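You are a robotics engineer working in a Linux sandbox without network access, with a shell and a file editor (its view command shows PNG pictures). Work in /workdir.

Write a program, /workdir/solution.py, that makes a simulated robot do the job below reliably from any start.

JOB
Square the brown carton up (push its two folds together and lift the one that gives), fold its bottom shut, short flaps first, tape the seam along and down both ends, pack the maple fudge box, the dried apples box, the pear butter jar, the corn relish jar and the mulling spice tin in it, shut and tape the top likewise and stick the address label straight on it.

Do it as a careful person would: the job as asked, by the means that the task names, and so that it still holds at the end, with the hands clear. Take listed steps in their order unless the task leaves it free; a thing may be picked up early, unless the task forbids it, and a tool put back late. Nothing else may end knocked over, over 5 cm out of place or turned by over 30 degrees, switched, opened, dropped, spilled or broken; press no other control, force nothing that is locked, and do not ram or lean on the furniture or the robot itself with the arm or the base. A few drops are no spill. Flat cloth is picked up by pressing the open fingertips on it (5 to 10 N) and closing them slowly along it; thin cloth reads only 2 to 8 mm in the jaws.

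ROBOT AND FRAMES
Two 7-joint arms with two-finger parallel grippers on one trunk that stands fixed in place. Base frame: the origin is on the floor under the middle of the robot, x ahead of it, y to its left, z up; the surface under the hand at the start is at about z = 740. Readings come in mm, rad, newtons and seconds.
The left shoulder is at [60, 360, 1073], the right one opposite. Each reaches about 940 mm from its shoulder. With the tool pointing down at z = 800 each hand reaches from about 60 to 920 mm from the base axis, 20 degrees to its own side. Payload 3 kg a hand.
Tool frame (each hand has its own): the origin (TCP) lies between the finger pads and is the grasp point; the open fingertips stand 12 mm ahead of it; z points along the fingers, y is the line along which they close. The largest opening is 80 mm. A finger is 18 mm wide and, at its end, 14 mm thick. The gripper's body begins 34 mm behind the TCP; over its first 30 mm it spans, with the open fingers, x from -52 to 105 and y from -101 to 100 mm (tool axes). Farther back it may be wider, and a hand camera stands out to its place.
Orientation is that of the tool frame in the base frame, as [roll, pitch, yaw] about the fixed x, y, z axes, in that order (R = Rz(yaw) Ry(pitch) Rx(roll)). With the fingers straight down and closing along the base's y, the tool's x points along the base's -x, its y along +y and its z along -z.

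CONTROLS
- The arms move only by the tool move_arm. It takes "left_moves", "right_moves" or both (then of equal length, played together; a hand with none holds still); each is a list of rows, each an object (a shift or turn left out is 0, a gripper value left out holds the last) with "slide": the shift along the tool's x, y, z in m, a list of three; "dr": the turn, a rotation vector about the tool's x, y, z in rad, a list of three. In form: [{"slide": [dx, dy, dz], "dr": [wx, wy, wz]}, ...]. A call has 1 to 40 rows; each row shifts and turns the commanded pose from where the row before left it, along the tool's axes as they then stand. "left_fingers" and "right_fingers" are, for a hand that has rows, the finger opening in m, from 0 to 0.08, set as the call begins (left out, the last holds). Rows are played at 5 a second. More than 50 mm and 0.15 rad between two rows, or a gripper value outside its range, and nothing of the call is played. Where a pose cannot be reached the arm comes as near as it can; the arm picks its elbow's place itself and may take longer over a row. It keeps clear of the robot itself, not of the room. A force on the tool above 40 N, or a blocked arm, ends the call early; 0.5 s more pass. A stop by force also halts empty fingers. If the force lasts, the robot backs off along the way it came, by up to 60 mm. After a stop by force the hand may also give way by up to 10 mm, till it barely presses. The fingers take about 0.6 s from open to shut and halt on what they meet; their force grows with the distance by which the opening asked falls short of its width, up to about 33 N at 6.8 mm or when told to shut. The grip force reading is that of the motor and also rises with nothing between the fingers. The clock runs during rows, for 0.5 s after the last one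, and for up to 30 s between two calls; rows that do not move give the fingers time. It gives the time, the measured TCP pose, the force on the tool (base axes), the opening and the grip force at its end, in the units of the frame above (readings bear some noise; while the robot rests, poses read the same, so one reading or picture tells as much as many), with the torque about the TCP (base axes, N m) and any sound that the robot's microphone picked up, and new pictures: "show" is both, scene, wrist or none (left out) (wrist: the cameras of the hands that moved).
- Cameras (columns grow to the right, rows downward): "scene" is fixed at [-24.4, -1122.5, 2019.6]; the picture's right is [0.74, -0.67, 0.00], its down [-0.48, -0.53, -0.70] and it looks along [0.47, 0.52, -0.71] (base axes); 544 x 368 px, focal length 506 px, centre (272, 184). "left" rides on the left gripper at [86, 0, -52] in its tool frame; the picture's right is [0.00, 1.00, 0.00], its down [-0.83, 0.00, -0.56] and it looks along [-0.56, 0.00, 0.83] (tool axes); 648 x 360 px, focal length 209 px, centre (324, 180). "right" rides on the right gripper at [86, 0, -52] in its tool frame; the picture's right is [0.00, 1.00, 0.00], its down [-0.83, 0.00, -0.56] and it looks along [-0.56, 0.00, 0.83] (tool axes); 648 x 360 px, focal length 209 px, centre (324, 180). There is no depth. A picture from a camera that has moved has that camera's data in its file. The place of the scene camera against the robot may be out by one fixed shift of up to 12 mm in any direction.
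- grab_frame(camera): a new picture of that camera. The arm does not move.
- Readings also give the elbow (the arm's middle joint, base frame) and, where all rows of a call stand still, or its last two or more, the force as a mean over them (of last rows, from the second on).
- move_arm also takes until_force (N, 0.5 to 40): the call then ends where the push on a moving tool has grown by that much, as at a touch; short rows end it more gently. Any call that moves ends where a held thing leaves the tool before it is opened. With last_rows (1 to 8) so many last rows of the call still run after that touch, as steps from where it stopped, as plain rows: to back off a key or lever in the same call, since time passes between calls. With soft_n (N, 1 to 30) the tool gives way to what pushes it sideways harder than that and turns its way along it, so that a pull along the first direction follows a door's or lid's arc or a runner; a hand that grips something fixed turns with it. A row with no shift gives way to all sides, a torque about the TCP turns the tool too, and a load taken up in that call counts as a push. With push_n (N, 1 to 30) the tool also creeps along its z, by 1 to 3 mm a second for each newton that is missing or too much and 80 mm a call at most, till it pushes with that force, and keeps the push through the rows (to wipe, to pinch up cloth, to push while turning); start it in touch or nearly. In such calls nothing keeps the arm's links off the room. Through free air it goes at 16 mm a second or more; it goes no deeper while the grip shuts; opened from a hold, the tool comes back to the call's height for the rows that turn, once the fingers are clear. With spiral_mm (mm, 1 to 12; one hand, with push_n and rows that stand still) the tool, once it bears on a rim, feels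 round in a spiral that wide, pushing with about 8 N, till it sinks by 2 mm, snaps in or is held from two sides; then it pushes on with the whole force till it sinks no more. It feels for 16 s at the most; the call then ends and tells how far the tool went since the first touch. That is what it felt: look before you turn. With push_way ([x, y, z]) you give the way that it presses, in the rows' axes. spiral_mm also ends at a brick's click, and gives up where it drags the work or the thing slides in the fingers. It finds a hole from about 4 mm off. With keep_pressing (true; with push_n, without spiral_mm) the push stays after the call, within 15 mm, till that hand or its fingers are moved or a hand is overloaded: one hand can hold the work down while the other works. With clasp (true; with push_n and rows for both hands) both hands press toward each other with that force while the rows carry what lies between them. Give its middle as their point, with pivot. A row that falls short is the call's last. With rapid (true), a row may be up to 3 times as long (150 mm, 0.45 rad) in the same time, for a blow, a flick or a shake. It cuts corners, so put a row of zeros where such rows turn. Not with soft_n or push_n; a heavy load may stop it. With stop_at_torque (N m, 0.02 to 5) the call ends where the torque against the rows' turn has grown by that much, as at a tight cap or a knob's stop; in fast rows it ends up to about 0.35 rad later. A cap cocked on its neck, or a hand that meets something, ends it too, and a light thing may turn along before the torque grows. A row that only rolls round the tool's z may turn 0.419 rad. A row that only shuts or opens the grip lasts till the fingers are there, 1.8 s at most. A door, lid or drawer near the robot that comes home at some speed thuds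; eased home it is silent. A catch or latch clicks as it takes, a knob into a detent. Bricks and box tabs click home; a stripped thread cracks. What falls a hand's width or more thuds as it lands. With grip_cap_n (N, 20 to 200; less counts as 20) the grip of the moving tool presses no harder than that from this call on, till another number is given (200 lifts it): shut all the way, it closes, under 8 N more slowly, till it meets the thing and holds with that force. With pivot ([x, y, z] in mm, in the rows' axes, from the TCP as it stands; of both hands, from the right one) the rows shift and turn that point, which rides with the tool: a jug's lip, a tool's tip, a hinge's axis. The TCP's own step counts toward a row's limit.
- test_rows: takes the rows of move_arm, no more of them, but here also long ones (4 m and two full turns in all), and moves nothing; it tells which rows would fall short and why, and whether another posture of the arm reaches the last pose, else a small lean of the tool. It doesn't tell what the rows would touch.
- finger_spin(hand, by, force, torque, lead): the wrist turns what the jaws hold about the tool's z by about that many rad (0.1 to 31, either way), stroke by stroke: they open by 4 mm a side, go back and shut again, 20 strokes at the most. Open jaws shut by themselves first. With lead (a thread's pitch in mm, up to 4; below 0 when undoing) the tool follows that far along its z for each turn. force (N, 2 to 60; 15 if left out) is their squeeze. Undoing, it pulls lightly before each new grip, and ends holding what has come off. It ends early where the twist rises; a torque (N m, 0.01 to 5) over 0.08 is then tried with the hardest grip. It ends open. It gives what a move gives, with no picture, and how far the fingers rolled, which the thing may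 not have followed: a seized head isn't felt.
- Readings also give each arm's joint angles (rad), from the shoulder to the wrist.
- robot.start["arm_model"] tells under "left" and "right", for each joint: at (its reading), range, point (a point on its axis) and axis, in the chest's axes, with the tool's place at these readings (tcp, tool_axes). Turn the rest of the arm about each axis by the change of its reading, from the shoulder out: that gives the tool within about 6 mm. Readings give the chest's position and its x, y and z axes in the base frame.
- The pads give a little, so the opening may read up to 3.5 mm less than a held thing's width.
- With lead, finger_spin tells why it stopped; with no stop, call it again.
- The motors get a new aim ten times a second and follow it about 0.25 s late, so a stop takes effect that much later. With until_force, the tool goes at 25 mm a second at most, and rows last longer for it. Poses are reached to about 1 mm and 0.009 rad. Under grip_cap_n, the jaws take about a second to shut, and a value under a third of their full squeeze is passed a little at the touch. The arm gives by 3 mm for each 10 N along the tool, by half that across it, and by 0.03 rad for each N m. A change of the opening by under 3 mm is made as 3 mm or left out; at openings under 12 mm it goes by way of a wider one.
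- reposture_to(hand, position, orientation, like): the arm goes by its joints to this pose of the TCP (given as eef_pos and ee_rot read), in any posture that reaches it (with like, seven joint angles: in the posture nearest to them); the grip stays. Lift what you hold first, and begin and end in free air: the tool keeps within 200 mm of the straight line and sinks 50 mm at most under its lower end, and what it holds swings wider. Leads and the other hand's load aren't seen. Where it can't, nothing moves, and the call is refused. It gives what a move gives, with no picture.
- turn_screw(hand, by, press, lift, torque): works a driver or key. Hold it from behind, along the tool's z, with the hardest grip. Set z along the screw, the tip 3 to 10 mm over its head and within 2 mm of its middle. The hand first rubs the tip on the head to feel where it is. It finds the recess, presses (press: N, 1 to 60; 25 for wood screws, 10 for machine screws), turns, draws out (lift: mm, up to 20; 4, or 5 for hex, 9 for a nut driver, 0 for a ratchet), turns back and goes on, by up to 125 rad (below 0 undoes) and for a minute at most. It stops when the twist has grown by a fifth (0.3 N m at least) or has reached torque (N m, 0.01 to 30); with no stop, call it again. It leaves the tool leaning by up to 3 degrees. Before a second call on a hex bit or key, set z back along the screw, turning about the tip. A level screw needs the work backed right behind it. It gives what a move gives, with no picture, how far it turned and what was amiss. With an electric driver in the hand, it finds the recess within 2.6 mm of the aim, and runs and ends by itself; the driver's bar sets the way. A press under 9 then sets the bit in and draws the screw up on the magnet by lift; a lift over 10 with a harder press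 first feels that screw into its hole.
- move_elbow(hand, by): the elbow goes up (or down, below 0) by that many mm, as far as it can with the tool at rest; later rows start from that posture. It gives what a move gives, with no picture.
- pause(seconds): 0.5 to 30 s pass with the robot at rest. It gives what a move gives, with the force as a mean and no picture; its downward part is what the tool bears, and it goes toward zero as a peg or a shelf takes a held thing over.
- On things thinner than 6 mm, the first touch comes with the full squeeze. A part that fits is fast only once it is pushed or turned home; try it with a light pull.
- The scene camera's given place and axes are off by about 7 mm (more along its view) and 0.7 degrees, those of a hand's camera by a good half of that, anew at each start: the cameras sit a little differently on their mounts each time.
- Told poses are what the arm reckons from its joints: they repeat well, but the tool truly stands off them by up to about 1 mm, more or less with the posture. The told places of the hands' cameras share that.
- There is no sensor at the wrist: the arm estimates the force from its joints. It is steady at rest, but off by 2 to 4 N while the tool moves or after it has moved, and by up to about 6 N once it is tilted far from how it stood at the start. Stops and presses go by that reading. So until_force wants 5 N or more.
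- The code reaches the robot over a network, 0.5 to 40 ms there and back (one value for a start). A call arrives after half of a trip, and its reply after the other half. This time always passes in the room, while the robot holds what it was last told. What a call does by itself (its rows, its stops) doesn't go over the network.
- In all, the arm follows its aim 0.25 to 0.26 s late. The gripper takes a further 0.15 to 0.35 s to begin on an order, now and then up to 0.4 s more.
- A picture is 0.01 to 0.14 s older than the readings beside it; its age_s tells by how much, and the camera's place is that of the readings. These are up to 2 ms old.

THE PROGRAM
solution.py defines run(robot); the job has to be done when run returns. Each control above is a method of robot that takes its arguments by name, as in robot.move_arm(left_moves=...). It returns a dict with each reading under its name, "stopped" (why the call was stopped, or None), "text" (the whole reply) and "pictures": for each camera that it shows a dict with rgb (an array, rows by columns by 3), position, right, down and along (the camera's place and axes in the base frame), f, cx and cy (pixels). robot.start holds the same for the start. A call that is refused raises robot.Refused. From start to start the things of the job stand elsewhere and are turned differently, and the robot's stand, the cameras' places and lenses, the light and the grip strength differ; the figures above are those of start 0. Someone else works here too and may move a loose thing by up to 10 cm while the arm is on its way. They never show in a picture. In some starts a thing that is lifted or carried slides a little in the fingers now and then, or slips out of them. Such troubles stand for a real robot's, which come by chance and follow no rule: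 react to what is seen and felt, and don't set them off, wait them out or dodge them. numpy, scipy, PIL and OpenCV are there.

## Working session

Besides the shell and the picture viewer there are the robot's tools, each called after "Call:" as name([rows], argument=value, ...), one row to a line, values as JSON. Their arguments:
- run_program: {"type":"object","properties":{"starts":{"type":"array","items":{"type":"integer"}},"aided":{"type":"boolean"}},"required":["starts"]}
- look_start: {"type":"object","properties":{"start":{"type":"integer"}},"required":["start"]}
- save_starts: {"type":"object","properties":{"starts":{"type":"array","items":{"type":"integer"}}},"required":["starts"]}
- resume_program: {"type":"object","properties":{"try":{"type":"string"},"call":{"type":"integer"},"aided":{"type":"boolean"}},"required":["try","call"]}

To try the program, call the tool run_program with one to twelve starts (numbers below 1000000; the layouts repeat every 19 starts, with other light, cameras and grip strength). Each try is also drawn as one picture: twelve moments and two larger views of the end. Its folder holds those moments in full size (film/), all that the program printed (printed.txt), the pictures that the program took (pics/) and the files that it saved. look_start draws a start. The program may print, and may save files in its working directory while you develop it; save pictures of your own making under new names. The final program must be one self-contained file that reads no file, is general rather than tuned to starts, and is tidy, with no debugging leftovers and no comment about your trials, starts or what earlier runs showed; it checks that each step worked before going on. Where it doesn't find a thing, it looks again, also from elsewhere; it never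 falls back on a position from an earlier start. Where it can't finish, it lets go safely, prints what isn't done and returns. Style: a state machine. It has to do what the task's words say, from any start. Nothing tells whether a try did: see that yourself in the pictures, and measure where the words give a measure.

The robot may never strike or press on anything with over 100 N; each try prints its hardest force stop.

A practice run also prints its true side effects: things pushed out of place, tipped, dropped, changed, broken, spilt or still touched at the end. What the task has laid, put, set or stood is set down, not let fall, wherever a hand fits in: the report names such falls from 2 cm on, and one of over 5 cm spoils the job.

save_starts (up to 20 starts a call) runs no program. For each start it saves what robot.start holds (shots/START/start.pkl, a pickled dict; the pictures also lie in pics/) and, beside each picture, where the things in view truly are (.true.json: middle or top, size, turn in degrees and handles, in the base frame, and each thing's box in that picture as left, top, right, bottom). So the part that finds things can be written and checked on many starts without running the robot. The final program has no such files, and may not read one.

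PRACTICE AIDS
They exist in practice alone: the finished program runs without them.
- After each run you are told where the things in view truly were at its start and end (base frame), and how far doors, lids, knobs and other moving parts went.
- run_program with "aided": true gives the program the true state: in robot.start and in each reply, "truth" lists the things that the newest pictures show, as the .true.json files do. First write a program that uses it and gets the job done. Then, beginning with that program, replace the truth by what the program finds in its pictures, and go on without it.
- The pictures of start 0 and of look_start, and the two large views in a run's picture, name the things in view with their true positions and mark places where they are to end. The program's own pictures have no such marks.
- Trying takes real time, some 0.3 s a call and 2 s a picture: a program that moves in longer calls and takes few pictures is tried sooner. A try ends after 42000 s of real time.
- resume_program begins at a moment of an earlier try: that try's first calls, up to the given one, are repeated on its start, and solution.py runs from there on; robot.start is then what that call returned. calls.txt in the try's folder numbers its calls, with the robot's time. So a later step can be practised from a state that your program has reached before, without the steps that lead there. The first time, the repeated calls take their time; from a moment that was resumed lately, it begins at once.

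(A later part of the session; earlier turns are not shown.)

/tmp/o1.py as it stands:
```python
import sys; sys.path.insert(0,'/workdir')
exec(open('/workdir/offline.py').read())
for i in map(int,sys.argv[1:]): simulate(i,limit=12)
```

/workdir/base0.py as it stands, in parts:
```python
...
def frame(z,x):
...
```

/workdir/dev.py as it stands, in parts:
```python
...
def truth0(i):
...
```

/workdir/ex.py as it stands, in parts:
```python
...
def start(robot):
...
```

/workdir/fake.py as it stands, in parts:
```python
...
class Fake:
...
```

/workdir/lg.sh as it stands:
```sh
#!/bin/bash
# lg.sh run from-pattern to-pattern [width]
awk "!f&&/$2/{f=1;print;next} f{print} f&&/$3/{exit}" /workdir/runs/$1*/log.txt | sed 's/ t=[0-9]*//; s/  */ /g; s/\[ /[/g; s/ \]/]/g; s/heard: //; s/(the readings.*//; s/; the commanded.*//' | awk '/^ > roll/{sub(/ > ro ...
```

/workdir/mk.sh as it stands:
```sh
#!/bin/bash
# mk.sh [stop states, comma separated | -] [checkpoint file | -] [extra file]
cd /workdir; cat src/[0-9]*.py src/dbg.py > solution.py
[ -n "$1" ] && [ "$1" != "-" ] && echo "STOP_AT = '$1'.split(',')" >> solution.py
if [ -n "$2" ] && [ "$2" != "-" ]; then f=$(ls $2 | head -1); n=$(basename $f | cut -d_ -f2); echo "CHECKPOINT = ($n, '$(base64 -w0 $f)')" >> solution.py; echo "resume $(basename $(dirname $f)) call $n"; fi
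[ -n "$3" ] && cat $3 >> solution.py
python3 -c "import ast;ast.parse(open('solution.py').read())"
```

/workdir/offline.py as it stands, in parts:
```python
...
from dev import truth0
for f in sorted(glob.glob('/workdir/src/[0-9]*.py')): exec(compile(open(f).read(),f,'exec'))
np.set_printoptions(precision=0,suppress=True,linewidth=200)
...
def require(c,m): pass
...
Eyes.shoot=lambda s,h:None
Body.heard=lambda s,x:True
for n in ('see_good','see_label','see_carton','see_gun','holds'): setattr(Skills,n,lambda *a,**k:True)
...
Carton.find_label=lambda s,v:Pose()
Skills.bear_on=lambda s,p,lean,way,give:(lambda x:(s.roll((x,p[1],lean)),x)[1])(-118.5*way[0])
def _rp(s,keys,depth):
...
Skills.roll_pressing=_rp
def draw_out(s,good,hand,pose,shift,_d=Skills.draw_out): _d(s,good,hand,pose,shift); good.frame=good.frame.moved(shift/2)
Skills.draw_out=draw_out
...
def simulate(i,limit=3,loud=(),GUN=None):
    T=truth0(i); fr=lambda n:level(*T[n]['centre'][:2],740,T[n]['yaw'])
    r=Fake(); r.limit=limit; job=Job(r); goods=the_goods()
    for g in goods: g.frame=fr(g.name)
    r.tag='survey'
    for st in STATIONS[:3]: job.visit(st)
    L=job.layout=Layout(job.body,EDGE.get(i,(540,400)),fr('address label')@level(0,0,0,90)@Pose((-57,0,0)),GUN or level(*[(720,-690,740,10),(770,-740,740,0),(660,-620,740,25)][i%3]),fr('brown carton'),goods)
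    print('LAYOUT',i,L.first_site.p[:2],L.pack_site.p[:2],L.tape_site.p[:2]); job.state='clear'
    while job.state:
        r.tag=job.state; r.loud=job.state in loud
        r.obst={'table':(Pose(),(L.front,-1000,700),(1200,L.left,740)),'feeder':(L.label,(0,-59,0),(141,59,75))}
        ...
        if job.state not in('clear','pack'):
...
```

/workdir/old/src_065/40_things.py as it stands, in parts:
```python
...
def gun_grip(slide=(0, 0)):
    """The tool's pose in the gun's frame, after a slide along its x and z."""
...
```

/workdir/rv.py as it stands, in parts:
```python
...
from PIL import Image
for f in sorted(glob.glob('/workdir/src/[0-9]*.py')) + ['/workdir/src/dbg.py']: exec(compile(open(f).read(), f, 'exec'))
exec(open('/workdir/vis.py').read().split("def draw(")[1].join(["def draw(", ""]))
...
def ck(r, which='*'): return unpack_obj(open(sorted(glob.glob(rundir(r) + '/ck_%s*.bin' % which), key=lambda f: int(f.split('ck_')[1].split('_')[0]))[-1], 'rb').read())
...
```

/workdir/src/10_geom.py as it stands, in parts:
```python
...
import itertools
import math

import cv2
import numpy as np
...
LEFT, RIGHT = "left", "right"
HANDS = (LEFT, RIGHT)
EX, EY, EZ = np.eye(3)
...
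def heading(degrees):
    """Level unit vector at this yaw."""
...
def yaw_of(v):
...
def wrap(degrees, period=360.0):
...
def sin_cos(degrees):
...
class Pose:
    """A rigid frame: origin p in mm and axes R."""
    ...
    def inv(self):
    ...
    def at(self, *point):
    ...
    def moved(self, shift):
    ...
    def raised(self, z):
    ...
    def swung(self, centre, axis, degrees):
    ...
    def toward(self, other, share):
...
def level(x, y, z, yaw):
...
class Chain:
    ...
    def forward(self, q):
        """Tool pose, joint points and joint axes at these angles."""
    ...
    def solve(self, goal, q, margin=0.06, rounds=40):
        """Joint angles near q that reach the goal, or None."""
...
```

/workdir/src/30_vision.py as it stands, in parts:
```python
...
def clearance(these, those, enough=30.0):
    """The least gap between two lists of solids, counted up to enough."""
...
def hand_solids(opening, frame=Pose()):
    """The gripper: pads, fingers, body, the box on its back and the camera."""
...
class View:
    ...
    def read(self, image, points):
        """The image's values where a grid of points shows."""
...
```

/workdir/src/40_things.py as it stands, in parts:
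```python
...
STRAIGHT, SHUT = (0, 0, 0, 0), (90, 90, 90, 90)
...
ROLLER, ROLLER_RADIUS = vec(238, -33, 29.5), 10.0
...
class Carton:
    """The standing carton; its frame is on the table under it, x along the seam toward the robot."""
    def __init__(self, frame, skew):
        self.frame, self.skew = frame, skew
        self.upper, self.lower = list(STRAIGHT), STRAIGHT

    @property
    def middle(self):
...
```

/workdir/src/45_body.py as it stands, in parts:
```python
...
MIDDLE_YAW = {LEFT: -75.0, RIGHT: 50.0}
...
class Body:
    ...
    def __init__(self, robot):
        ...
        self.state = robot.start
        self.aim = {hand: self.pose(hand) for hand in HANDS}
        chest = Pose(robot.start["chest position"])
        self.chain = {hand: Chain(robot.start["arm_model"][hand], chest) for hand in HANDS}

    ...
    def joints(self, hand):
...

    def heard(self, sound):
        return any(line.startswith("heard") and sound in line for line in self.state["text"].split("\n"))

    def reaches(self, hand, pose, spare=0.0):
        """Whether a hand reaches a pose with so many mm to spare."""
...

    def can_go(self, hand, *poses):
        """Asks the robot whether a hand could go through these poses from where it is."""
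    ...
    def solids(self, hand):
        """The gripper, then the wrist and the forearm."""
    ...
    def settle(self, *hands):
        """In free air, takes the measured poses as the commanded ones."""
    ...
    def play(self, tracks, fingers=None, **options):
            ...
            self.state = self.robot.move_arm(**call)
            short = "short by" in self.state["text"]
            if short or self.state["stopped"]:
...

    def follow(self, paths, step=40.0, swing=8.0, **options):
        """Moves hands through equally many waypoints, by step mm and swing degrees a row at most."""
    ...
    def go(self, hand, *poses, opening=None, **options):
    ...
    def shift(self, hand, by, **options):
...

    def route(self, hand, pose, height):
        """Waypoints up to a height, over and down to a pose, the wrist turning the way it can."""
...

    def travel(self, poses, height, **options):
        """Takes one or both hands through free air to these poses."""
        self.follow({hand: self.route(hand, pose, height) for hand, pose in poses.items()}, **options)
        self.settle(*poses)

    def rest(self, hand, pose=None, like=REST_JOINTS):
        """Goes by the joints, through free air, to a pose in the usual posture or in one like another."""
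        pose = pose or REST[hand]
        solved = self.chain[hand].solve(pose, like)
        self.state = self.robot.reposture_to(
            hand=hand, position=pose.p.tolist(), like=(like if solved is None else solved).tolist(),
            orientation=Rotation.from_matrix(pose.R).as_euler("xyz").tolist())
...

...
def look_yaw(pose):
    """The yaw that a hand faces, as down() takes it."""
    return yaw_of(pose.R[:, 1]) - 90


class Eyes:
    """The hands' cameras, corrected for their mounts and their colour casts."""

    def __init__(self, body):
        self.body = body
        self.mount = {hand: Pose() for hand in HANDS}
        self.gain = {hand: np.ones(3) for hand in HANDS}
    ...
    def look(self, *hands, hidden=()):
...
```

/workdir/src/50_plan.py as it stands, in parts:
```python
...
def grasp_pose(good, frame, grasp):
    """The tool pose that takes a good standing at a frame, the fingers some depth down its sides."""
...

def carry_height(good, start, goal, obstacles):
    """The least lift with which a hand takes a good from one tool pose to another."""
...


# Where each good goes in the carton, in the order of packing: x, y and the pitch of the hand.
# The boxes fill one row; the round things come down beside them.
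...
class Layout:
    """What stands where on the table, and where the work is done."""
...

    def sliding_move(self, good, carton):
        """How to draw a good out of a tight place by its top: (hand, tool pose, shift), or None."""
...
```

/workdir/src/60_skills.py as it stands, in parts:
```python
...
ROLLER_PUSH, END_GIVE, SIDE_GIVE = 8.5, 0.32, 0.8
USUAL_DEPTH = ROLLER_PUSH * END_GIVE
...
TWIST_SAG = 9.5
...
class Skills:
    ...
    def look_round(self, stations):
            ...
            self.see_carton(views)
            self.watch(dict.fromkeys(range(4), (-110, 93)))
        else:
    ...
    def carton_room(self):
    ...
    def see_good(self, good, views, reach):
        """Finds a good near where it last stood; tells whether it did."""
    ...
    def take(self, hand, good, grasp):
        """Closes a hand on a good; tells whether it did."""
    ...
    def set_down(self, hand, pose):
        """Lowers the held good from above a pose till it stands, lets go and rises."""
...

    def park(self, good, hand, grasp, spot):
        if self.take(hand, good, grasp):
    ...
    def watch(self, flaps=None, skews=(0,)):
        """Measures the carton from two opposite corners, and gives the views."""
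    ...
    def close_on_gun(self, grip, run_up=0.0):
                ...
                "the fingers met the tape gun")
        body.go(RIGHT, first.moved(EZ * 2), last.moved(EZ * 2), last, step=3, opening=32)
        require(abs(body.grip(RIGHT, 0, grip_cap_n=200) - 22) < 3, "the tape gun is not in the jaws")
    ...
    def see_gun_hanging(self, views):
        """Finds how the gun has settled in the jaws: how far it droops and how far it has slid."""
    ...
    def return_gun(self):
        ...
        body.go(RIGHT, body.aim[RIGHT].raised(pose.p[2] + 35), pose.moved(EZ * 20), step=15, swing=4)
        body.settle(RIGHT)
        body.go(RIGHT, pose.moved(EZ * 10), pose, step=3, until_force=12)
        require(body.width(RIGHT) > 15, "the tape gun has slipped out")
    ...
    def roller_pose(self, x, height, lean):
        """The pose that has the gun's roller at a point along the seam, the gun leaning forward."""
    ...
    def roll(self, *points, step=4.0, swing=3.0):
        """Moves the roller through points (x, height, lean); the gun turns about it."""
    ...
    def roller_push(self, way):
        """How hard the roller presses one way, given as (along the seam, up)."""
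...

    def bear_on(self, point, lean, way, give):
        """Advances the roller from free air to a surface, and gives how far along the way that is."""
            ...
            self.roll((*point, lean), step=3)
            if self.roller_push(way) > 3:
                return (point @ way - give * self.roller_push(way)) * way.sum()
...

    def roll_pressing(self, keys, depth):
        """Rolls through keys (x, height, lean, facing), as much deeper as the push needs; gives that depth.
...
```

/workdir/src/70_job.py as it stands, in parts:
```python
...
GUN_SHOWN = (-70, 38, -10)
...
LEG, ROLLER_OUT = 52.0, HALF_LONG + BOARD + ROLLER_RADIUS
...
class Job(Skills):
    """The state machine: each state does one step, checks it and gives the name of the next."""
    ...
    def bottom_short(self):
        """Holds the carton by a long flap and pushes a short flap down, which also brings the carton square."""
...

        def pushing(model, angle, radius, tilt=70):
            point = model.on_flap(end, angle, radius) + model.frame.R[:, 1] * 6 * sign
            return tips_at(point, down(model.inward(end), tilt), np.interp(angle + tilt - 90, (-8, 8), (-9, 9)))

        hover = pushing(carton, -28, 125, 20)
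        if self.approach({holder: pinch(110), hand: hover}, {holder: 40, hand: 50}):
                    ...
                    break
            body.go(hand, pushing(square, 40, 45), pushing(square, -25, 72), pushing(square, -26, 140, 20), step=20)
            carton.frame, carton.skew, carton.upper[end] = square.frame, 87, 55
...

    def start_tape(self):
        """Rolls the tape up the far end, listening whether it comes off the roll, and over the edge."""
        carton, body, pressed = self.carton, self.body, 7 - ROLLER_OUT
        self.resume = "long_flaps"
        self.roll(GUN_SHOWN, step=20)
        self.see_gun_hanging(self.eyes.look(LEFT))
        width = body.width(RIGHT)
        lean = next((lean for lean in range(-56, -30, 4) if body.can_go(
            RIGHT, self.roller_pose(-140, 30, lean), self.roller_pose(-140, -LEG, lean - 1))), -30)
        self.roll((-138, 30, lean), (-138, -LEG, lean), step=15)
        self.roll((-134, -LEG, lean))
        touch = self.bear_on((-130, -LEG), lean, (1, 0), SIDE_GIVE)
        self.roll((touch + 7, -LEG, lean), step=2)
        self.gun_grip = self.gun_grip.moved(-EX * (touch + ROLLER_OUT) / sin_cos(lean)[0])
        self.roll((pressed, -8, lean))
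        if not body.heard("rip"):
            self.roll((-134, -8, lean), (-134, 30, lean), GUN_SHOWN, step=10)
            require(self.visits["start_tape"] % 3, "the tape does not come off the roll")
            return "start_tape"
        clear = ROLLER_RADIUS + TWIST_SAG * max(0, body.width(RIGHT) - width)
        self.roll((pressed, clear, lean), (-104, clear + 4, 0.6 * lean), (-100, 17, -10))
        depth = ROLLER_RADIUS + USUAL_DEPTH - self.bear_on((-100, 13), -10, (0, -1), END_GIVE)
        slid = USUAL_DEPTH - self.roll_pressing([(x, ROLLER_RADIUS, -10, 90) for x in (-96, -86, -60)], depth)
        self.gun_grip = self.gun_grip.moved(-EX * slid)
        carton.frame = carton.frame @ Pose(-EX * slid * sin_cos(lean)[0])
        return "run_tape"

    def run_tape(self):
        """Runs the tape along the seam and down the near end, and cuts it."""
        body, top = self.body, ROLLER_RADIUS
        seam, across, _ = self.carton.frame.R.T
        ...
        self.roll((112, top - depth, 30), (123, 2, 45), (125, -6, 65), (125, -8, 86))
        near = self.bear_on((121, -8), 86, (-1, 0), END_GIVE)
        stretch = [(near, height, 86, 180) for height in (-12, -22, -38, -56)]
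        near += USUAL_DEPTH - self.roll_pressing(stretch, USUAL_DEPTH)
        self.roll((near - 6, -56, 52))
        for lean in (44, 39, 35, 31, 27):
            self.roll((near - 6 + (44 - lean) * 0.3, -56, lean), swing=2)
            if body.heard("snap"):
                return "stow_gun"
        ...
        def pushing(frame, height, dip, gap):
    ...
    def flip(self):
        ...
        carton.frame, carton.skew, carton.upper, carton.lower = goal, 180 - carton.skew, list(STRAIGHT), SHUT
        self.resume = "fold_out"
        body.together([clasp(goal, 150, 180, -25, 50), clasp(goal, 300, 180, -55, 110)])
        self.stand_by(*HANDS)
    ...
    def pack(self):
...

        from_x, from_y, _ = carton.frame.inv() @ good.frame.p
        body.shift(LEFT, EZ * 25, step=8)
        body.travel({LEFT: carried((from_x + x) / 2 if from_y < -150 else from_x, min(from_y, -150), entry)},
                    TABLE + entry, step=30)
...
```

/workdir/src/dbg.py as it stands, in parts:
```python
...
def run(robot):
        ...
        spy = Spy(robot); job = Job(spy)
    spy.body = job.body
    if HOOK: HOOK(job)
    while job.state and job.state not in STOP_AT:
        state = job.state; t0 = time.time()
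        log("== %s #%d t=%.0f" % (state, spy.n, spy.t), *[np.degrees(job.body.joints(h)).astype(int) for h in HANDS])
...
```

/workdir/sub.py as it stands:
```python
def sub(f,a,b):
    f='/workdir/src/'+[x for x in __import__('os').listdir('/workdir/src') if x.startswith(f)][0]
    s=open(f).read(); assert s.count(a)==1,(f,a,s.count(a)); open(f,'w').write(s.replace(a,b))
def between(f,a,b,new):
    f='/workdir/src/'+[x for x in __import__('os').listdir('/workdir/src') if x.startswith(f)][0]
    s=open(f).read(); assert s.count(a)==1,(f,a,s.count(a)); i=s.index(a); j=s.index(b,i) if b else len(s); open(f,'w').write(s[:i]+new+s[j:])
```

```bash
cd /workdir; cat > /tmp/e2.py <<'EOF'
import sys; sys.path.insert(0,'/workdir')
from sub import *
between('45','    def route(self, hand, pose, height):','    def rest(self','''    def travel(self, poses, height, **options):
        """Takes one or both hands up to a height, over, and slowly down to these poses."""
        rows = max(1, *(math.ceil((height - pose.p[2]) / 13) for pose in poses.values()))
        paths = {}
        for hand, pose in poses.items():
            first, last = (end.raised(max(end.p[2], height)) for end in (self.aim[hand], pose))
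            paths[hand] = [first, halfway(hand, first, last)] + [last.toward(pose, i / rows) for i in range(rows + 1)]
        self.follow(paths, **options)
        self.settle(*poses)

''')
sub('45','''    return yaw_of(pose.R[:, 1]) - 90

''','''    return yaw_of(pose.R[:, 1]) - 90


def halfway(hand, first, last):
    """The pose between two others, the wrist turning the way it can."""
    a, b = (wrap(look_yaw(end) - MIDDLE_YAW[hand]) for end in (first, last))
    return first.swung(first.p, EZ, (b - a) / 2).toward(last.swung(last.p, EZ, (a - b) / 2), 0.5)

''')
between('50','def carry_height(','# Where each good goes','')
sub('50','''    def sliding_move(self''','''    def low_way(self, hand, good, start, goal, lift, carton):
        """Tool poses that carry a good at some lift over the table and round what stands on it, or None."""
        obstacles, middle = self.obstacles(but=good) + carton, halfway(hand, start, goal)
        for via in [middle] + [middle.moved(heading(yaw) * mm) for mm in (45, 90) for yaw in range(0, 360, 45)]:
            if via is middle or (via.p[0] > self.front + 50 and via.p[1] < self.left - 40):
                keys = [pose.moved(EZ * lift) for pose in (start, via, goal)]
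                poses = [a.toward(b, share) for a, b in zip(keys, keys[1:]) for share in np.linspace(0.125, 1, 8)]
                moving = (good.solids(pose @ start.inv() @ good.frame) + hand_solids(good.shape.width, pose)
                          for pose in poses)
                if all(clearance(parts, obstacles, 6.0) > 5 for parts in moving) and self.body.reaches(hand, keys[1]):
                    return keys
        return None

    def sliding_move(self''')
between('60','    def park(self','    def draw_out','''    def carry_low(self, hand, goals, lifts):
        """Lifts the held good and takes it over the first goal that it gets to at one of these lifts."""
        (good, _), start = self.held[hand], self.body.aim[hand]
        ways = (self.layout.low_way(hand, good, start, goal, lift, self.carton_room())
                for lift in lifts for goal in goals)
        way = next(filter(None, ways), [])
        self.body.shift(hand, EZ * 25, step=8)
        if way:
            self.body.go(hand, *way, step=25)
        return bool(way)

    def park(self, good, hand, grasp, spot):
        if self.take(hand, good, grasp):
            goal = grasp_pose(good, spot, grasp._replace(yaw=spot.yaw, roll=0))
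            if not self.carry_low(hand, [goal], (25, 62, 90)):
                self.travel({hand: goal.moved(EZ * 60)}, step=25)
            self.set_down(hand, goal)
            good.frame = spot
            require(self.see_good(good, self.eyes.look(hand), 50), "the %s is not where it was put" % good.name)

''')
sub('70','''        from_x, from_y, _ = carton.frame.inv() @ good.frame.p
        body.shift(LEFT, EZ * 25, step=8)
''','''        spots = (carton.frame.at(along, across, 0) for across in (-225, -260, -295) for along in (-10, 25, -45))
        self.carry_low(LEFT, [body.aim[LEFT].moved(spot - good.frame.p) for spot in spots], (25,))
        from_x, from_y, _ = carton.frame.inv() @ body.aim[LEFT].p
''')
sub('60','''            self.watch(dict.fromkeys(range(4), (-110, 93)))''','''            self.watch(dict.fromkeys(range(4), (-110, 93 if self.carton.taped else 70)))''')
sub('40','''        self.upper, self.lower = list(STRAIGHT), STRAIGHT
''','''        self.upper, self.lower = list(STRAIGHT), STRAIGHT
        self.taped = False
''')
sub('70','''        clear = ROLLER_RADIUS + TWIST_SAG''','''        carton.taped = True
        clear = ROLLER_RADIUS + TWIST_SAG''')
sub('70','''        self.resume = "fold_out"
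''','''        carton.taped, self.resume = False, "fold_out"
''')
EOF
python3 /tmp/e2.py; grep -n "route(" src/*.py offline.py fake.py; python3 /tmp/o1.py 2 13 17 2>&1 | grep  "bottom_short\|LAYOUT\|done\|calls\|pack\|Error\|clear" | cut -c1-200 | head -40
```

```text
LAYOUT 2 [626. -70.] [626. -70.] [ 622. -170.]
  7 clear L[18 72 1 51 0 41 46]  Lbody1-feeder:9
  8 clear L[18 72 1 51 0 41 46]  Lbody1-feeder:9
  25 clear L[26 61 11 69 -12 51 87]  Lbody1-feeder:0
  26 clear L[26 61 11 69 -12 51 87]  Lbody1-feeder:0
  27 clear L[25 58 11 70 -12 52 87]  Lbody1-feeder:0
The parcel is done.
   t 887 calls 373 swivel 0 {}
LAYOUT 13 [666. -70.] [666. -75.] [ 666. -126.]
  16 clear L[14 59 10 79 -19 28 -37]  Lfing-feeder:-6
  17 clear L[14 59 10 79 -19 28 -37]  Lbody1-feeder:0
  18 clear L[13 56 11 81 -18 29 -37]  Lfing-feeder:1
  69 bottom_short R[-7 61 19 41 26 104 -118] UNREACH R5..R7/8 
  70 bottom_short R[-11 59 25 59 39 101 -121] UNREACH R0..R2/14 
  74 bottom_short R[1 41 10 60 11 88 -118] UNREACH R5..R6/13 
The parcel is done.
   t 945 calls 411 swivel 1 {}
LAYOUT 17 [666. -70.] [666. -75.] [ 666. -126.]
  7 clear L[1 58 22 87 -19 18 -48]  Lbody1-feeder:1 Lfing-feeder:2
  8 clear L[1 58 22 87 -19 18 -48]  Lbody1-feeder:1
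  9 clear L[0 55 23 88 -19 19 -48]  Lbody1-feeder:7 Lfing-feeder:10
  27 clear R[18 82 10 39 -11 27 -23]  Rfing-feeder:3
  28 clear R[18 82 10 39 -11 27 -23]  Rbody1-feeder:5
  29 clear R[17 77 10 45 -12 26 -23]  Rbody1-feeder:5 Rfing-feeder:8
  30 clear R[51 51 -23 98 -4 10 44]  Rfing-feeder:5
  43 clear L[-4 51 22 90 -25 43 -79]  Lbody1-feeder:5
  44 clear L[-4 51 22 90 -25 43 -79]  Lbody1-feeder:5
  45 clear L[-6 45 24 92 -22 48 -80]  Lbody1-feeder:11
  82 bottom_short R[-7 61 19 41 26 104 -118] UNREACH R5..R7/8 
  83 bottom_short R[-11 59 25 59 39 101 -121] UNREACH R0..R2/14 
  87 bottom_short R[1 41 10 60 11 88 -118] UNREACH R5..R6/13 
The parcel is done.
   t 901 calls 383 swivel 1 {}
```

```bash
cd /workdir; ./lg.sh 092_start39 "== pack #434" "== recover #545" 170 | grep -v '^ (' | grep "==\|see_good\|left the\|thud\|sound\|heard" | head -50; cat runs/092_start39/printed.txt
```

```text
== pack #434 [12 6 17 123 -3 49 -26] [1 25 11 97 -6 58 -105]
 >#437 see_good maple [581. 188.5] true [0.2 1.1 18.] yaw+1 tilt0 sc0.66 0.4s
== pack #450 [43 38 -6 80 0 48 22] [-8 0 7 135 21 42 -88]
 >#453 see_good dried [678.5 253.3] true [-0.1 1.6 22.] yaw+0 tilt0 sc0.78 0.4s
== pack #466 [19 34 26 84 -9 74 -150] [-8 0 7 134 21 42 -89]
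 >#469 see_good pear [727.4 314.] true [-1.1 0.3 23.] yaw-62 tilt0 sc0.66 0.3s
 #472 L[727 316 814] e[-0.8 0.5 -0.2] F[-1.1 1.6 -1.1] w19.0 stopped in row 4 (left hand): the held thing left the tool
== recover #472 [-3 42 5 94 12 47 -115] [-8 0 7 134 21 42 -89]
 >#489 see_good pear ('drum', 48, 48, 47) [725.5 317.1] true [1.2 -0.1 23.] yaw-63 tilt0 sc0.28 1.2s
 >#489 see_good corn [595.8 269.8] true [0.7 0.4 23.] yaw-5 tilt0 sc0.71 0.1s
 >#489 see_good mulli [766.2 239.5] true [-0.7 0.6 20.] yaw+24 tilt0 sc0.63 0.1s
== pack #489 [15 6 15 124 -2 49 -26] [-8 26 22 96 -11 59 -102]
 >#492 see_good pear ('drum', 48, 48, 47) [724.6 315.] true [-1.1 0.1 23.] yaw-63 tilt0 sc0.66 0.6s
== pack #505 [42 36 -10 84 2 46 17] [-20 0 19 135 21 42 -89]
 >#508 see_good corn [594.5 268.5] true [-0.9 1.2 23.] yaw-5 tilt0 sc0.14 0.4s
 #512 L[595 271 924] e[-31.8 11.7 -3.5] F[-1. 0.6 -1.5] w6.3 stopped in row 4 (left hand): the held thing left the tool
== recover #512 [4 12 2 125 18 45 -113] [-20 0 19 134 21 42 -89]
 #513 R[572 -347 1034] e[-0.1 0.1 -0.2] F[1.2 -1.1 -1.5] w80.0 thud
 >#529 see_good corn ('drum', 48, 48, 47) [594.7 270.6] true - sc0.28 1.1s
== recover #529 [15 6 14 124 -2 49 -26] [-7 26 22 96 -11 58 -102]
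 >#545 see_good corn ('roll', 48, 47, 48) [930.9 74.4] true - sc0.35 1.1s
 >#545 see_good mulli [766.5 240.3] true - sc0.65 0.1s
== pack #545 [9 6 21 124 -3 49 -24] [-6 26 21 97 -11 58 -103]
== recover #545 [9 6 21 124 -3 49 -24] [-6 26 21 97 -11 58 -103]
pack: a move was cut short: stopped in row 4 (left hand): the held thing left the tool; the commanded pose is now the measured one
pack: a move was cut short: stopped in row 4 (left hand): the held thing left the tool; the commanded pose is now the measured one
recover: the corn relish jar is not in sight
pack: there is no way to move the corn relish jar
pack: there is no way to move the corn relish jar
pack: there is no way to move the corn relish jar
pack: there is no way to move the corn relish jar
Not done: pack the goods; fold the top shut; tape the top; stick the label on
ended #597 t=1379
```

```bash
cd /workdir; cat > /tmp/e3.py <<'EOF'
import sys; sys.path.insert(0,'/workdir')
from sub import *
sub('70','''        def pushing(model, angle, radius, tilt=70):
            point''','''        def pushing(model, angle, radius):
            tilt = np.interp(radius, (46, 52, 66, 125), (70, 55, 50, 20))
            point''')
sub('70','pushing(carton, -28, 125, 20)','pushing(carton, -28, 125)')
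sub('70','pushing(square, -26, 140, 20)','pushing(square, -26, 140)')
EOF
python3 /tmp/e3.py; cat > /tmp/o2.py <<'EOF'
import sys; sys.path.insert(0,'/workdir')
exec(open('/workdir/offline.py').read())
T=truth0(13); fr=lambda n:level(*T[n]['centre'][:2],740,T[n]['yaw'])
for x,y,yaw in [(666,-70,125),(680,-70,132),(666,-70,118),(680,-70,125),(636,-70,111),(636,-150,118),(636,-150,111)]:
    print(x,y,yaw)
    r=Fake(); r.limit=8; job=Job(r); r.tag='b'; r.obst={}; r.held={}
    L=job.layout=Layout(job.body,(590,450),fr('address label')@level(0,0,0,90)@Pose((-57,0,0)),level(720,-690,740,10),fr('brown carton'),[])
    L.first_site=level(x,y,740,yaw); job.carton=Carton(L.first_site,88)
    job.bottom_short(); job.bottom_short()
EOF
python3 /tmp/o2.py | cut -c1-150
```

```text
666 -70 125
680 -70 132
  2 b L[31 30 12 82 -7 69 -4] R[-2 45 17 56 3 88 -114] UNREACH R6..R7/8 
  5 b R[-2 45 17 56 3 88 -114] UNREACH R0..R4/5 
  6 b R[-2 45 17 56 3 88 -114] UNREACH R0..R14/15 
  7 b R[-2 45 17 56 3 88 -114] UNREACH R0..R3/4 
  8 b R[-2 45 17 56 3 88 -114] UNREACH R0..R2/3 
  9 b R[-2 45 17 56 3 88 -114] UNREACH R0..R2/3 
  10 b R[-2 45 17 56 3 88 -114] UNREACH R0..R9/10 
  12 b L[11 23 14 90 -6 68 -64] R[1 14 11 102 -3 64 -79] UNREACH R0..R1/9 
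666 -70 118
680 -70 125
  5 b R[-7 63 23 38 17 102 -117] UNREACH R4..R4/5 
  6 b R[-12 65 32 51 33 102 -116] UNREACH R0..R0/15 
636 -70 111
636 -150 118
636 -150 111
```

```bash
cd /workdir; python3 -c "
from sub import *
sub('50','= 125.0, 152.0','= 118.0, 152.0')"; ./lg.sh 092_start40 "== fetch_gun #261" "== start_tape #288" 190;  ./lg.sh 092_start40 "== start_tape #387" "== recover" 190
```

```text
== fetch_gun #261 [42 28 2 106 -25 18 37] [-4 -8 -9 129 -1 58 -12]
 #262 R[741 -595 931] e[0.2 0. 1.1] F[-0.4 0.3 -1.5] w50.0 
 >#263 see_gun [741.1 -639.4] 21.1 true - sc0.77 0.8s
 #264 R[783 -624 834] e[0.1 -0.5 -0.8] F[1.1 1.2 -0.9] w50.0 
 >#265 see_gun [738.2 -641.4] 20.7 true [4.1 0. 29.] yaw+0 tilt0 sc0.79 0.7s
 #266 R[773 -628 762] e[-0.4 0.2 1.8] F[0.4 -0.9 -0.4] w50.0 
 #267 R[786 -624 755] e[-0.2 -0.3 3.1] F[-2.2 -0.6 1.5] w32.1 
 #268 R[786 -624 755] e[-0.2 -0.3 3.1] F[-0.3 0.4 3.4] w22.0 g22 
 #269 R[785 -624 775] e[-0.6 -0.1 1.] F[-0.8 -0.9 -4.9] w22.0 
 (29 s)
== hang_gun #269 [42 28 2 106 -25 18 37] [-19 63 0 63 2 51 -42]
 #270 R[644 -568 788] e[-0.4 -0.2 0.6] F[0.1 -0.3 -3.1] w22.0 
 #271 R[625 -347 1099] e[-0.4 0.1 0.1] F[0.8 -0.6 -5.4] w22.0 
 #272 R[658 -288 1099] e[-0.8 0.9 0.6] F[-0.1 -2.2 -4.7] w22.0 
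 #273 R[650 -303 1165] e[-0.2 1. 1.] F[1.8 0.4 -6.7] w22.0 
 (35 s)
== start_tape #273 [42 28 2 106 -25 18 37] [-22 0 10 127 98 73 52]
 #274 R[758 -222 1150] e[0.4 1. 0.2] F[0.4 -1. -5.7] w22.0 > [-70 38 -10] push 0.8 -5.7
 >#275 hanging (array([-0.2, -2.]), np.float64(0.7337789535522461)) true [1.8 0.6 23.9] [95.3 17.3 26.7] in fit [97.4 17.3 26.5] 0.7s
 #276 test right hand would fall short: row 1 (row 1: joint 7 at its end (1 is at the shoul
 #277 test every row is in reach
 #278 R[908 -308 969] e[0.3 0.4 1.2] F[1.7 -0.5 -3.2] w22.0 > [-138. -52. -52.] push 1.7 -3.2
 #279 R[904 -306 969] e[-0.2 0.1 1.7] F[2.3 -1.7 -4.7] w22.0 > [-134. -52. -52.] push 2.8 -4.7
 #280 R[901 -304 967] e[0.9 0.4 -0.3] F[1.9 -0.8 -4.] w22.0 > [-130. -52. -52.] push -0.8 0.7
 #281 R[898 -303 967] e[0.6 -0.3 -0.5] F[3.5 -0.5 -5.4] w22.0 > [-127. -52. -52.] push 0.4 -0.7
 #282 R[895 -302 967] e[0. -0.1 -0.8] F[2. -0.9 -4.8] w22.0 > [-124. -52. -52.] push -0.7 -0.1
 #283 R[893 -300 967] e[0.1 -0.5 -0.8] F[3. -0.7 -5.9] w22.0 > [-121. -52. -52.] push 0.1 -1.2
 #284 R[891 -300 967] e[1.4 -1.3 -0.1] F[4.5 -1.3 -5.3] w22.1 rip> [-118. -52. -52.] push 1.7 -0.6
 #285 R[889 -299 968] e[1.8 -2.2 0.1] F[6.8 -2.8 -4.9] w22.3 > [-115. -52. -52.] push 4.5 -0.2
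 #286 R[887 -297 967] e[2.3 -1.9 0.] F[7.9 -1.9 -5.1] w23.0 > [-111.6 -52. -52.] push 5.0 -0.4
 #287 R[886 -296 1011] e[1.6 -0.7 -0.6] F[3.7 -1.7 -6.4] w23.2 > [-111.5 -8. -52.] push 1.2 -1.7
 #288 R[757 -223 1148] e[0.1 -0. -0.2] F[2.1 0.5 -5.8] w22.0 snap> [-70 38 -10] push -1.3 -1.1
 (51 s)
== start_tape #288 [42 28 2 106 -25 18 37] [-17 17 19 106 100 60 63]


== start_tape #387 [43 28 1 107 -29 19 42] [-7 19 14 99 82 52 78]
 #388 R[767 -173 1144] e[-0.6 -0.3 -0.8] F[1.7 0.8 -5.6] w22.0 > [-70 38 -10] push -0.6 -0.3
 >#389 hanging (array([0., -4.]), np.float64(0.7268627643585205)) true [-0.6 0.5 24.1] [93. 17. 23.7] in fit [97. 17. 23.7] 0.7s
 #390 test right hand would fall short: row 1, 2 (row 1: joint 7 at its end (1 is at the sh
 #391 test every row is in reach
 #392 R[920 -252 966] e[-0.6 0.5 -0.4] F[1.6 -0.5 -3.6] w22.0 > [-138. -52. -52.] push -0.1 1.7
 #393 R[916 -250 966] e[-0.8 -0. -0.] F[2.2 -0.5 -4.6] w22.0 > [-134. -52. -52.] push 0.5 0.7
 #394 R[913 -248 965] e[0.4 0.7 -0.8] F[3.1 -0.1 -5.3] w22.0 > [-130. -52. -52.] push 0.6 -0.7
 #395 R[911 -247 965] e[0.4 0.2 -0.7] F[1.9 0.1 -5.2] w22.0 > [-127. -52. -52.] push -0.5 -0.6
 #396 R[908 -246 965] e[0.3 -0. -1.] F[2.9 0.3 -6.] w22.0 > [-124. -52. -52.] push 0.3 -1.4
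 #397 R[906 -244 966] e[0.7 0.7 -0.6] F[3.7 0.1 -5.8] w22.0 rip> [-121. -52. -52.] push 1.1 -1.2
 #398 R[904 -244 966] e[1.4 -0.8 -0.4] F[5.2 -1.6 -6.2] w22.1 > [-118. -52. -52.] push 3.2 -1.6
 #399 R[899 -242 965] e[0.9 -0.6 -1.2] F[5. -3.3 -4.9] w22.3 > [-113.5 -52. -52.] push 3.8 -0.3
 #400 R[899 -240 1010] e[0.6 0.7 -1.9] F[4.5 0.1 -6.4] w22.4 rip> [-111.5 -8. -52.] push 1.8 -1.8
 #401 R[817 -197 1116] e[0.8 1.5 -1.2] F[4.5 0.5 -5.3] w22.3 rip
 #402 R[796 -186 1126] e[1.1 1.3 -2.1] F[3.5 -1. -7.4] w22.3 > [-100 17 -10] push 1.4 -2.8
 #403 R[795 -186 1125] e[0.3 0.4 1.2] F[2.9 -0.9 -4.5] w22.3 > [-100. 13. -10.] push -0.6 2.9
 #404 R[795 -187 1121] e[0.2 0.2 0.5] F[3.4 -1. -4.3] w22.3 > [-100. 10. -10.] push -0.1 3.1
 #405 R[792 -186 1121] e[0.8 -0.7 2.2] F[3.7 -1.1 -4.4] w22.3 > [-96. 8.3 -10.] push 0.2 3.0
 #406 R[783 -181 1123] e[1. -0.7 5.1] F[7.9 -2.2 1.] w22.8 > [-86. 6.9 -10.] push 4.5 8.4
 #407 R[761 -170 1127] e[1.3 -1.7 10.] F[7.9 -4.2 11.3] w25.6 > [-60. 6.8 -10.] push 5.4 18.7
 (71 s)
== run_tape #407 [43 28 1 107 -29 19 43] [-13 21 20 104 102 57 59]
 #408 R[733 -156 1126] e[1.5 -2.5 6.2] F[10.1 -4.1 2.7] w29.1 > [-30. 7.3 -10.] push 7.3 10.1
 #409 R[709 -144 1126] e[0.6 -2.1 6.1] F[9.7 -3.4 3.3] w29.4 > [-4. 7.7 -10.] push 6.6 10.7
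 #410 L[545 -140 969] e[0.2 -0.4 -0.2] F[0.4 0. -1.1] w79.9 
 #411 L[592 -6 974] e[-0.4 -0.3 4.7] F[-0.9 -3.3 7.] w24.5 g12 snap
 #412 L[663 -12 983] e[20.3 39.4 28.9] F[0.2 1.1 3.6] w20.2 stopped in row 13 (left hand): the held thing left the tool
 (22 s)
== recover #412 [-26 64 69 85 -6 60 -89] [-13 13 22 115 107 57 56]
```

```bash
cd /workdir; ./lg.sh 092_start51 "== start_tape #231" "== stow_gun" 170 | sed 's/ R\[[^]]*\] e\[[^]]*\]//'; ./lg.sh 092_start51 "== start_tape #455" "== start_tape" 170 | sed 's/ R\[[^]]*\] e\[[^]]*\]//'
```

```text
== start_tape #231 [39 28 0 108 -20 15 29] [-20 4 15 120 102 67 52]
 #232 F[-1.2 -0.4 -6.5] w22.0 > [-70 38 -10] push -0.8 -6.5
 >#233 hanging (array([1.2, -1.]), np.float64(0.752670748480435)) true [0.2 0.1 27.5] [93.8 16.7 27.9] in fit [94.5 16.7 29.] 0.7s
 #234 test right hand would fall short: row 1, 2 (row 1: joint 7 at its end (1 is at the sh
 #235 test right hand would fall short: row 1, 2 (row 1: joint 7 at its end (1 is at the sh
 #236 test right hand would fall short: row 1, 2 (row 1: joint 7 at its end (1 is at the sh
 #237 test every row is in reach
 #238 F[-0.2 1.3 -6.2] w22.0 > [-138. -52. -44.] push -0.8 -6.2
 #239 F[0.2 2.5 -7.8] w22.0 > [-134. -52. -44.] push -1.1 -7.8
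 #240 F[0.2 1.1 -7.1] w22.0 > [-130. -52. -44.] push 0.7 0.7
 #241 F[-1.8 2.4 -7.4] w22.0 > [-127. -52. -44.] push -1.7 0.4
 #242 F[-1. 1.1 -6.7] w22.0 > [-124. -52. -44.] push -0.3 1.1
 #243 F[2.5 -0.4 -6.9] w22.0 > [-121. -52. -44.] push 3.4 0.9
 #244 F[4.4 -0.4 -6.1] w22.3 rip> [-116.8 -52. -44.] push 5.1 1.7
 #245 F[1.6 -0.1 -6.7] w22.4 rip> [-111.5 -8. -44.] push 2.5 1.1
 #246 F[-0.2 2.5 -6.8] w22.0 
 #247 F[-0.4 -0.4 -7.1] w22.0 > [-100 17 -10] push 0.9 0.7
 #248 F[-1.8 1. -7.6] w22.0 > [-100. 13. -10.] push -1.9 -0.5
 #249 F[-1.6 1. -6.5] w22.0 > [-100. 10. -10.] push -1.7 0.6
 #250 F[-1. 1. -6.5] w22.0 > [-100. 7. -10.] push -1.2 0.6
 #251 F[1. 0.5 -5.9] w22.0 > [-100. 4. -10.] push 0.8 1.2
 #252 F[0.5 0. -0.3] w22.0 rip> [-100. 1. -10.] push 0.6 6.8
 #253 F[1. 0.4 0.] w22.0 > [-96. 0.5 -10.] push 0.8 7.1
 #254 F[0.8 -0.4 -0.8] w22.0 rip> [-86. 0.1 -10.] push 1.0 6.3
 #255 F[0.4 0.8 0.5] w22.0 rip> [-60. -0.5 -10.] push 0.1 7.6
 (67 s)
== run_tape #255 [39 28 0 107 -20 16 30] [-14 25 22 98 99 53 63]
 #256 F[1.2 0.8 -0.2] w22.1 rip> [-30. 7.3 -10.] push 0.8 6.9
 #257 F[0.6 -0.1 4.2] w22.1 rip> [-4. 6.9 -10.] push 0.7 11.3
 #258 L[588 -98 969] e[-0.4 0. -0.8] F[-0.9 -0.6 0.6] w79.9 
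 #259 L[641 32 968] e[-0.1 -1.2 -0.6] F[-0.9 -0.9 -0.2] w20.2 
 #260 L[686 -59 955] e[1. 1.4 0.9] F[-0.5 6. -0.1] w20.2 
 #261 L[688 -59 943] e[2.9 1. 9.6] F[0.3 5. 15.1] w20.2 
 #262 F[1. 1.6 3.9] w22.3 rip> [18. 7.6 -5.] push 0.2 11.0
 #263 F[0.4 -0.9 -1.6] w22.3 rip, rip> [38. 8.2 0.] push 0.9 5.5
 #264 F[0.4 -0.3 5.2] w22.0 rip> [63. 7.5 8.] push 0.6 12.3
 #265 F[1.7 -0.3 2.9] w22.0 rip> [83. 8.4 14.] push 1.8 10.0
 #266 F[0.6 0. 1.7] w22.0 rip> [98. 8.8 20.] push 0.7 8.8
 #267 F[-1.4 2. -6.3] w22.1 
 #268 F[-1.5 0.8 -6.3] w22.1 rip> [125 -8 86] push -1.6 0.8
 #269 F[-5.3 3.7 -5.8] w22.1 > [121. -8. 86.] push -4.7 0.5
 #270 F[-5.2 4. -5.7] w22.1 > [119.8 -12. 86.] push -4.8 0.6
 #271 F[-5.2 5.3 -5.7] w22.1 rip> [118.9 -22. 86.] push -5.5 0.6
 #272 F[-5. 5.5 -7.7] w22.1 rip> [118.1 -38. 86.] push -5.4 -1.4
 #273 F[-4.2 2.5 -6.5] w22.1 > [117.3 -56. 86.] push -3.2 -0.2
 #274 F[-3.3 1.9 -8.6] w22.5 > [112.6 -56. 52.] push -2.1 -2.3
 #275 F[-1.2 3.1 -7.1] w22.7 snap> [112.6 -56. 44.] push -0.9 -0.8
 (112 s)
== stow_gun #275 [-11 70 61 67 -1 67 -95] [122 -57 -90 139 156 29 -83]


== start_tape #455 [51 37 -12 107 -2 8 18] [-22 12 18 120 100 69 45]
 #456 F[-1.7 0.7 -5.5] w22.0 > [-70 38 -10] push -0.1 0.8
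 >#457 hanging (array([0.5, -1.]), np.float64(0.7371657978404652)) true [-0.1 -0.3 26.4] [93.2 17.6 28.1] in fit [94.2 17.6 28.5] 0.6s
 #458 test right hand would fall short: row 1, 2 (row 1: joint 7 at its end (1 is at the sh
 #459 test right hand would fall short: row 1, 2 (row 1: joint 7 at its end (1 is at the sh
 #460 test right hand would fall short: row 1, 2 (row 1: joint 7 at its end (1 is at the sh
 #461 test right hand would fall short: row 2 (row 2: joint 7 at its end (1 is at the shoul
 #462 test every row is in reach
 #463 F[-1.7 2.1 -5.9] w22.0 > [-138. -52. -40.] push -0.8 0.4
 #464 F[-0.8 2.6 -6.4] w22.0 > [-134. -52. -40.] push -0.2 -0.1
 #465 F[-1.8 2.7 -5.9] w22.0 > [-130. -52. -40.] push -0.9 0.5
 #466 F[-1.4 1.5 -7.2] w22.0 > [-127. -52. -40.] push -0.0 -0.8
 #467 F[1.2 1. -6.4] w22.0 > [-124. -52. -40.] push 2.5 0.0
 #468 F[0.4 1.2 -7.3] w22.0 > [-121. -52. -40.] push 1.7 -0.9
 #469 F[1.9 0.2 -6.9] w22.0 > [-118. -52. -40.] push 3.5 -0.5
 #470 F[1.5 -0.1 -7.4] w22.3 rip> [-113.8 -52. -40.] push 3.3 -1.0
 #471 F[0.1 0.3 -8.4] w22.4 > [-111.5 -8. -40.] push 1.9 -2.0
 #472 F[-0.6 0. -6.3] w22.0 snap> [-70 38 -10] push 1.4 0.1
 (64 s)
== start_tape #472 [51 37 -12 107 -2 8 18] [-13 30 21 96 98 56 59]
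```

```bash
cd /workdir; cat > /tmp/o3.py <<'EOF'
import sys; sys.path.insert(0,'/workdir')
exec(open('/workdir/rv.py').read())
np.set_printoptions(precision=0)
for run,c in (('092_start51','231'),('092_start51','455'),('092_start40','273')):
    j=ck(run,c); ch=j.body.chain[RIGHT]; q=j.body.joints(RIGHT)
    print(run,c,j.carton.frame.p,j.carton.frame.yaw,np.degrees(q), np.degrees(ch.low[6]),np.degrees(ch.high[6]))
    ch.high=ch.high.copy(); ch.high[6]+=1
    for d in (-40,-20,0,20,40):
        q0=q.copy(); q0[2]+=np.radians(d); q0[0]-=np.radians(d)
        out=[]
        for p in ((-70,38,-10),(-125,8,-56),(-125,-52,-56)):
            s=ch.solve(j.roller_pose(*p),q0,rounds=100)
            if s is None: out.append(None); continue
            q0=s; out.append((np.degrees(s), ch.forward(s)[1][3]))
        print(d,*['-' if o is None else '%s e%s'%o for o in out])
EOF
python3 /tmp/o3.py
```

```text
092_start51 231 [ 672. -130.  740.] 149.73160230289554 [-20.   5.  15. 120. 102.  67.  53.] -209.00010676105092 118.9998963019012
-40 [ 22.  25. -22.  97. 111.  66.  68.] e[ 259. -314. 1328.] [  3.  72. -20.  39. 114.  73. 127.] e[ 385. -371. 1100.] [  6.  83. -37.  32. 132.  75. 128.] e[ 385. -375. 1047.]
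-20 [  4.  23.  -1.  97. 106.  60.  67.] e[ 260. -346. 1331.] [ -3.  71.  -4.  39. 100.  68. 126.] e[ 385. -381. 1100.] -
0 [-13.  24.  20.  97. 100.  54.  65.] e[ 263. -378. 1329.] [ -9.  71.  13.  38.  84.  63. 126.] e[ 384. -391. 1099.] -
20 [-29.  29.  41.  96.  93.  47.  65.] e[ 268. -413. 1320.] [-14.  73.  28.  39.  71.  59. 127.] e[ 383. -400. 1097.] [-17.  85.  48.  32.  49.  56. 128.] e[ 384. -394. 1045.]
40 [-39.  35.  56.  96.  85.  40.  65.] e[ 273. -447. 1305.] [-17.  74.  37.  40.  62.  57. 128.] e[ 383. -406. 1095.] [-17.  85.  48.  32.  49.  56. 128.] e[ 384. -394. 1045.]
092_start51 455 [ 666. -125.  740.] 152.48714342578947 [-23.  13.  18. 121. 101.  69.  45.] -209.00010676105092 118.9998963019012
-40 [ 18.  30. -18.  98. 113.  70.  62.] e[ 284. -313. 1307.] - -
-20 [  2.  29.   2.  98. 106.  63.  60.] e[ 286. -350. 1308.] - -
0 [-14.  31.  22.  97. 100.  56.  58.] e[ 289. -386. 1304.] - -
20 [-28.  36.  41.  97.  92.  49.  58.] e[ 294. -425. 1292.] - -
40 [-37.  41.  53.  97.  85.  42.  58.] e[ 297. -454. 1277.] - -
092_start40 273 [ 631. -171.  740.] 150.35400211062054 [-22.  -1.  11. 127.  99.  73.  53.] -209.00010676105092 118.9998963019012
-40 [ 22.  18. -26. 107. 109.  70.  66.] e[ 229. -330. 1351.] [  5.  59. -23.  62. 115.  81. 119.] e[ 372. -366. 1171.] [  4.  65. -22.  59. 116.  81. 115.] e[ 380. -370. 1137.]
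-20 [  3.  16.  -4. 107. 105.  66.  65.] e[ 228. -357. 1353.] [ -5.  57.  -6.  62. 102.  74. 117.] e[ 368. -393. 1176.] [ -5.  63.  -5.  59. 103.  75. 114.] e[ 378. -396. 1142.]
0 [-16.  17.  17. 107. 101.  61.  64.] e[ 229. -382. 1352.] [-15.  58.  12.  61.  89.  67. 116.] e[ 365. -421. 1174.] [-14.  64.  12.  58.  89.  68. 113.] e[ 374. -423. 1140.]
20 [-34.  20.  38. 106.  96.  56.  63.] e[ 230. -412. 1347.] [-23.  60.  29.  62.  76.  61. 117.] e[ 361. -447. 1167.] [-22.  66.  28.  59.  76.  61. 114.] e[ 370. -446. 1132.]
40 [-49.  27.  57. 106.  89.  48.  63.] e[ 233. -452. 1335.] [-29.  63.  40.  62.  66.  56. 118.] e[ 358. -464. 1158.] [-28.  69.  39.  59.  66.  57. 115.] e[ 367. -462. 1124.]
```

```bash
cd /workdir; cat > /tmp/e4.py <<'EOF'
import sys; sys.path.insert(0,'/workdir')
from sub import *
between('70','    def start_tape(self):','    def run_tape','''    def start_tape(self):
        """Rolls the tape up the far end, listening whether it comes off the roll, and over the edge."""
        carton, body = self.carton, self.body
        self.resume = "long_flaps"
        self.roll(GUN_SHOWN, step=20)
        self.see_gun_hanging(self.eyes.look(LEFT))
        width = body.width(RIGHT)
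        lean = next((lean for lean in range(-56, -30, 4) if body.can_go(
            RIGHT, self.roller_pose(-140, 20, lean), self.roller_pose(-140, -LEG, lean - 1))), -30)
        self.roll((-138, 20, lean), (-138, -LEG, lean), step=15)
        self.roll((-134, -LEG, lean))
        touch = self.bear_on((-130, -LEG), lean, (1, 0), SIDE_GIVE, 3)
        self.gun_grip = self.gun_grip.moved(-EX * (touch + ROLLER_OUT) / sin_cos(lean)[0])
        body.sounds.clear()
        for height in np.linspace(-LEG, -3, 5):
            self.dab(height + TWIST_SAG * max(0, body.width(RIGHT) - width) * (height > -LEG), lean)
        if body.sounds["rip"] < 1 or body.sounds["snap"]:
            self.roll((-134, 0, lean), (-134, 20, lean), GUN_SHOWN, step=10)
            require(self.visits["start_tape"] % 3, "the tape does not come off the roll")
            return "start_tape"
        carton.taped = True
        clear = ROLLER_RADIUS + TWIST_SAG * max(0, body.width(RIGHT) - width)
        self.roll((4 - ROLLER_OUT, clear, lean), (-104, clear + 4, 0.6 * lean), (-97, 17, -10))
        depth = ROLLER_RADIUS + USUAL_DEPTH - self.bear_on((-97, 13), -10, (0, -1), END_GIVE, 5)
        slid = USUAL_DEPTH - self.roll_pressing([(x, ROLLER_RADIUS, -10, 90) for x in (-92, -82, -60)], depth)
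        self.gun_grip = self.gun_grip.moved(-EX * slid)
        carton.frame = carton.frame @ Pose(-EX * slid * sin_cos(lean)[0])
        return "run_tape"

''')
sub('70','near = self.bear_on((121, -8), 86, (-1, 0), END_GIVE)','near = self.bear_on((121, -8), 86, (-1, 0), END_GIVE, 4)')
sub('70','''        self.roll((near - 6, -56, 52))
''','''        self.roll((near - 6, -56, 52))
        body.sounds.clear()
''')
sub('70','if body.heard("snap"):','if body.sounds["snap"]:')
between('45','    def heard(self','    def reaches','')
sub('45','''        self.aim = {hand: self.pose(hand) for hand in HANDS}
''','''        self.aim = {hand: self.pose(hand) for hand in HANDS}
        self.sounds = collections.Counter()
''')
sub('45','''            short = "short by" in''','''            for line in re.findall("^heard.*", self.state["text"], re.MULTILINE):
                self.sounds.update(re.findall("[a-z]+", line))
            short = "short by" in''')
sub('10','import math\n','import math\nimport re\n')
sub('60','def bear_on(self, point, lean, way, give):','def bear_on(self, point, lean, way, give, push):')
sub('60','if self.roller_push(way) > 3:','if self.roller_push(way) > push:')
sub('60','''    def roll_pressing(self''','''    def dab(self, height, lean):
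        """Rolls up the far end to a height and presses there, harder if the gun gives in the jaws."""
        self.roll((6 - ROLLER_OUT, height, lean))
        width = self.body.width(RIGHT)
        for deeper in (9.5, 13):
            if self.roller_push((1, 0)) < 4.2 and self.body.width(RIGHT) < width + 0.35:
                self.roll((deeper - ROLLER_OUT, height - 2, lean), step=2)

    def roll_pressing(self''')
sub('60','''        body.go(RIGHT, first.moved(EZ * 2), last.moved(EZ * 2), last, step=3, opening=32)''','''        body.settle(RIGHT)
        body.go(RIGHT, first.moved(EZ * 2), last.moved(EZ * 2), last.moved(-EZ), step=3, opening=32)''')
s=open('/workdir/src/dbg.py').read()
s=s.replace("    spy.body = job.body\n","    spy.body = job.body\n    if not hasattr(job.body, 'sounds'): job.body.sounds = collections.Counter()\n    if job.carton and not hasattr(job.carton, 'taped'): job.carton.taped = False\n")
open('/workdir/src/dbg.py','w').write(s)
s=open('/workdir/offline.py').read()
s=s.replace("Body.heard=lambda s,x:True","class Loud(dict):\n    def __getitem__(s,k): return k=='rip' or JOB[0].state=='run_tape'\nJOB=[0]").replace("lambda s,p,lean,way,give:","lambda s,p,lean,way,give,push:").replace("job=Job(r); goods","job=Job(r); JOB[0]=job; job.body.sounds=Loud(); goods")
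open('/workdir/offline.py','w').write(s)
EOF
python3 /tmp/e4.py; ./mk.sh flip,swivel,recover 'runs/092_start40/ck_261_fetch_gun.bin'
```

```text
resume 092_start40 call 261
```

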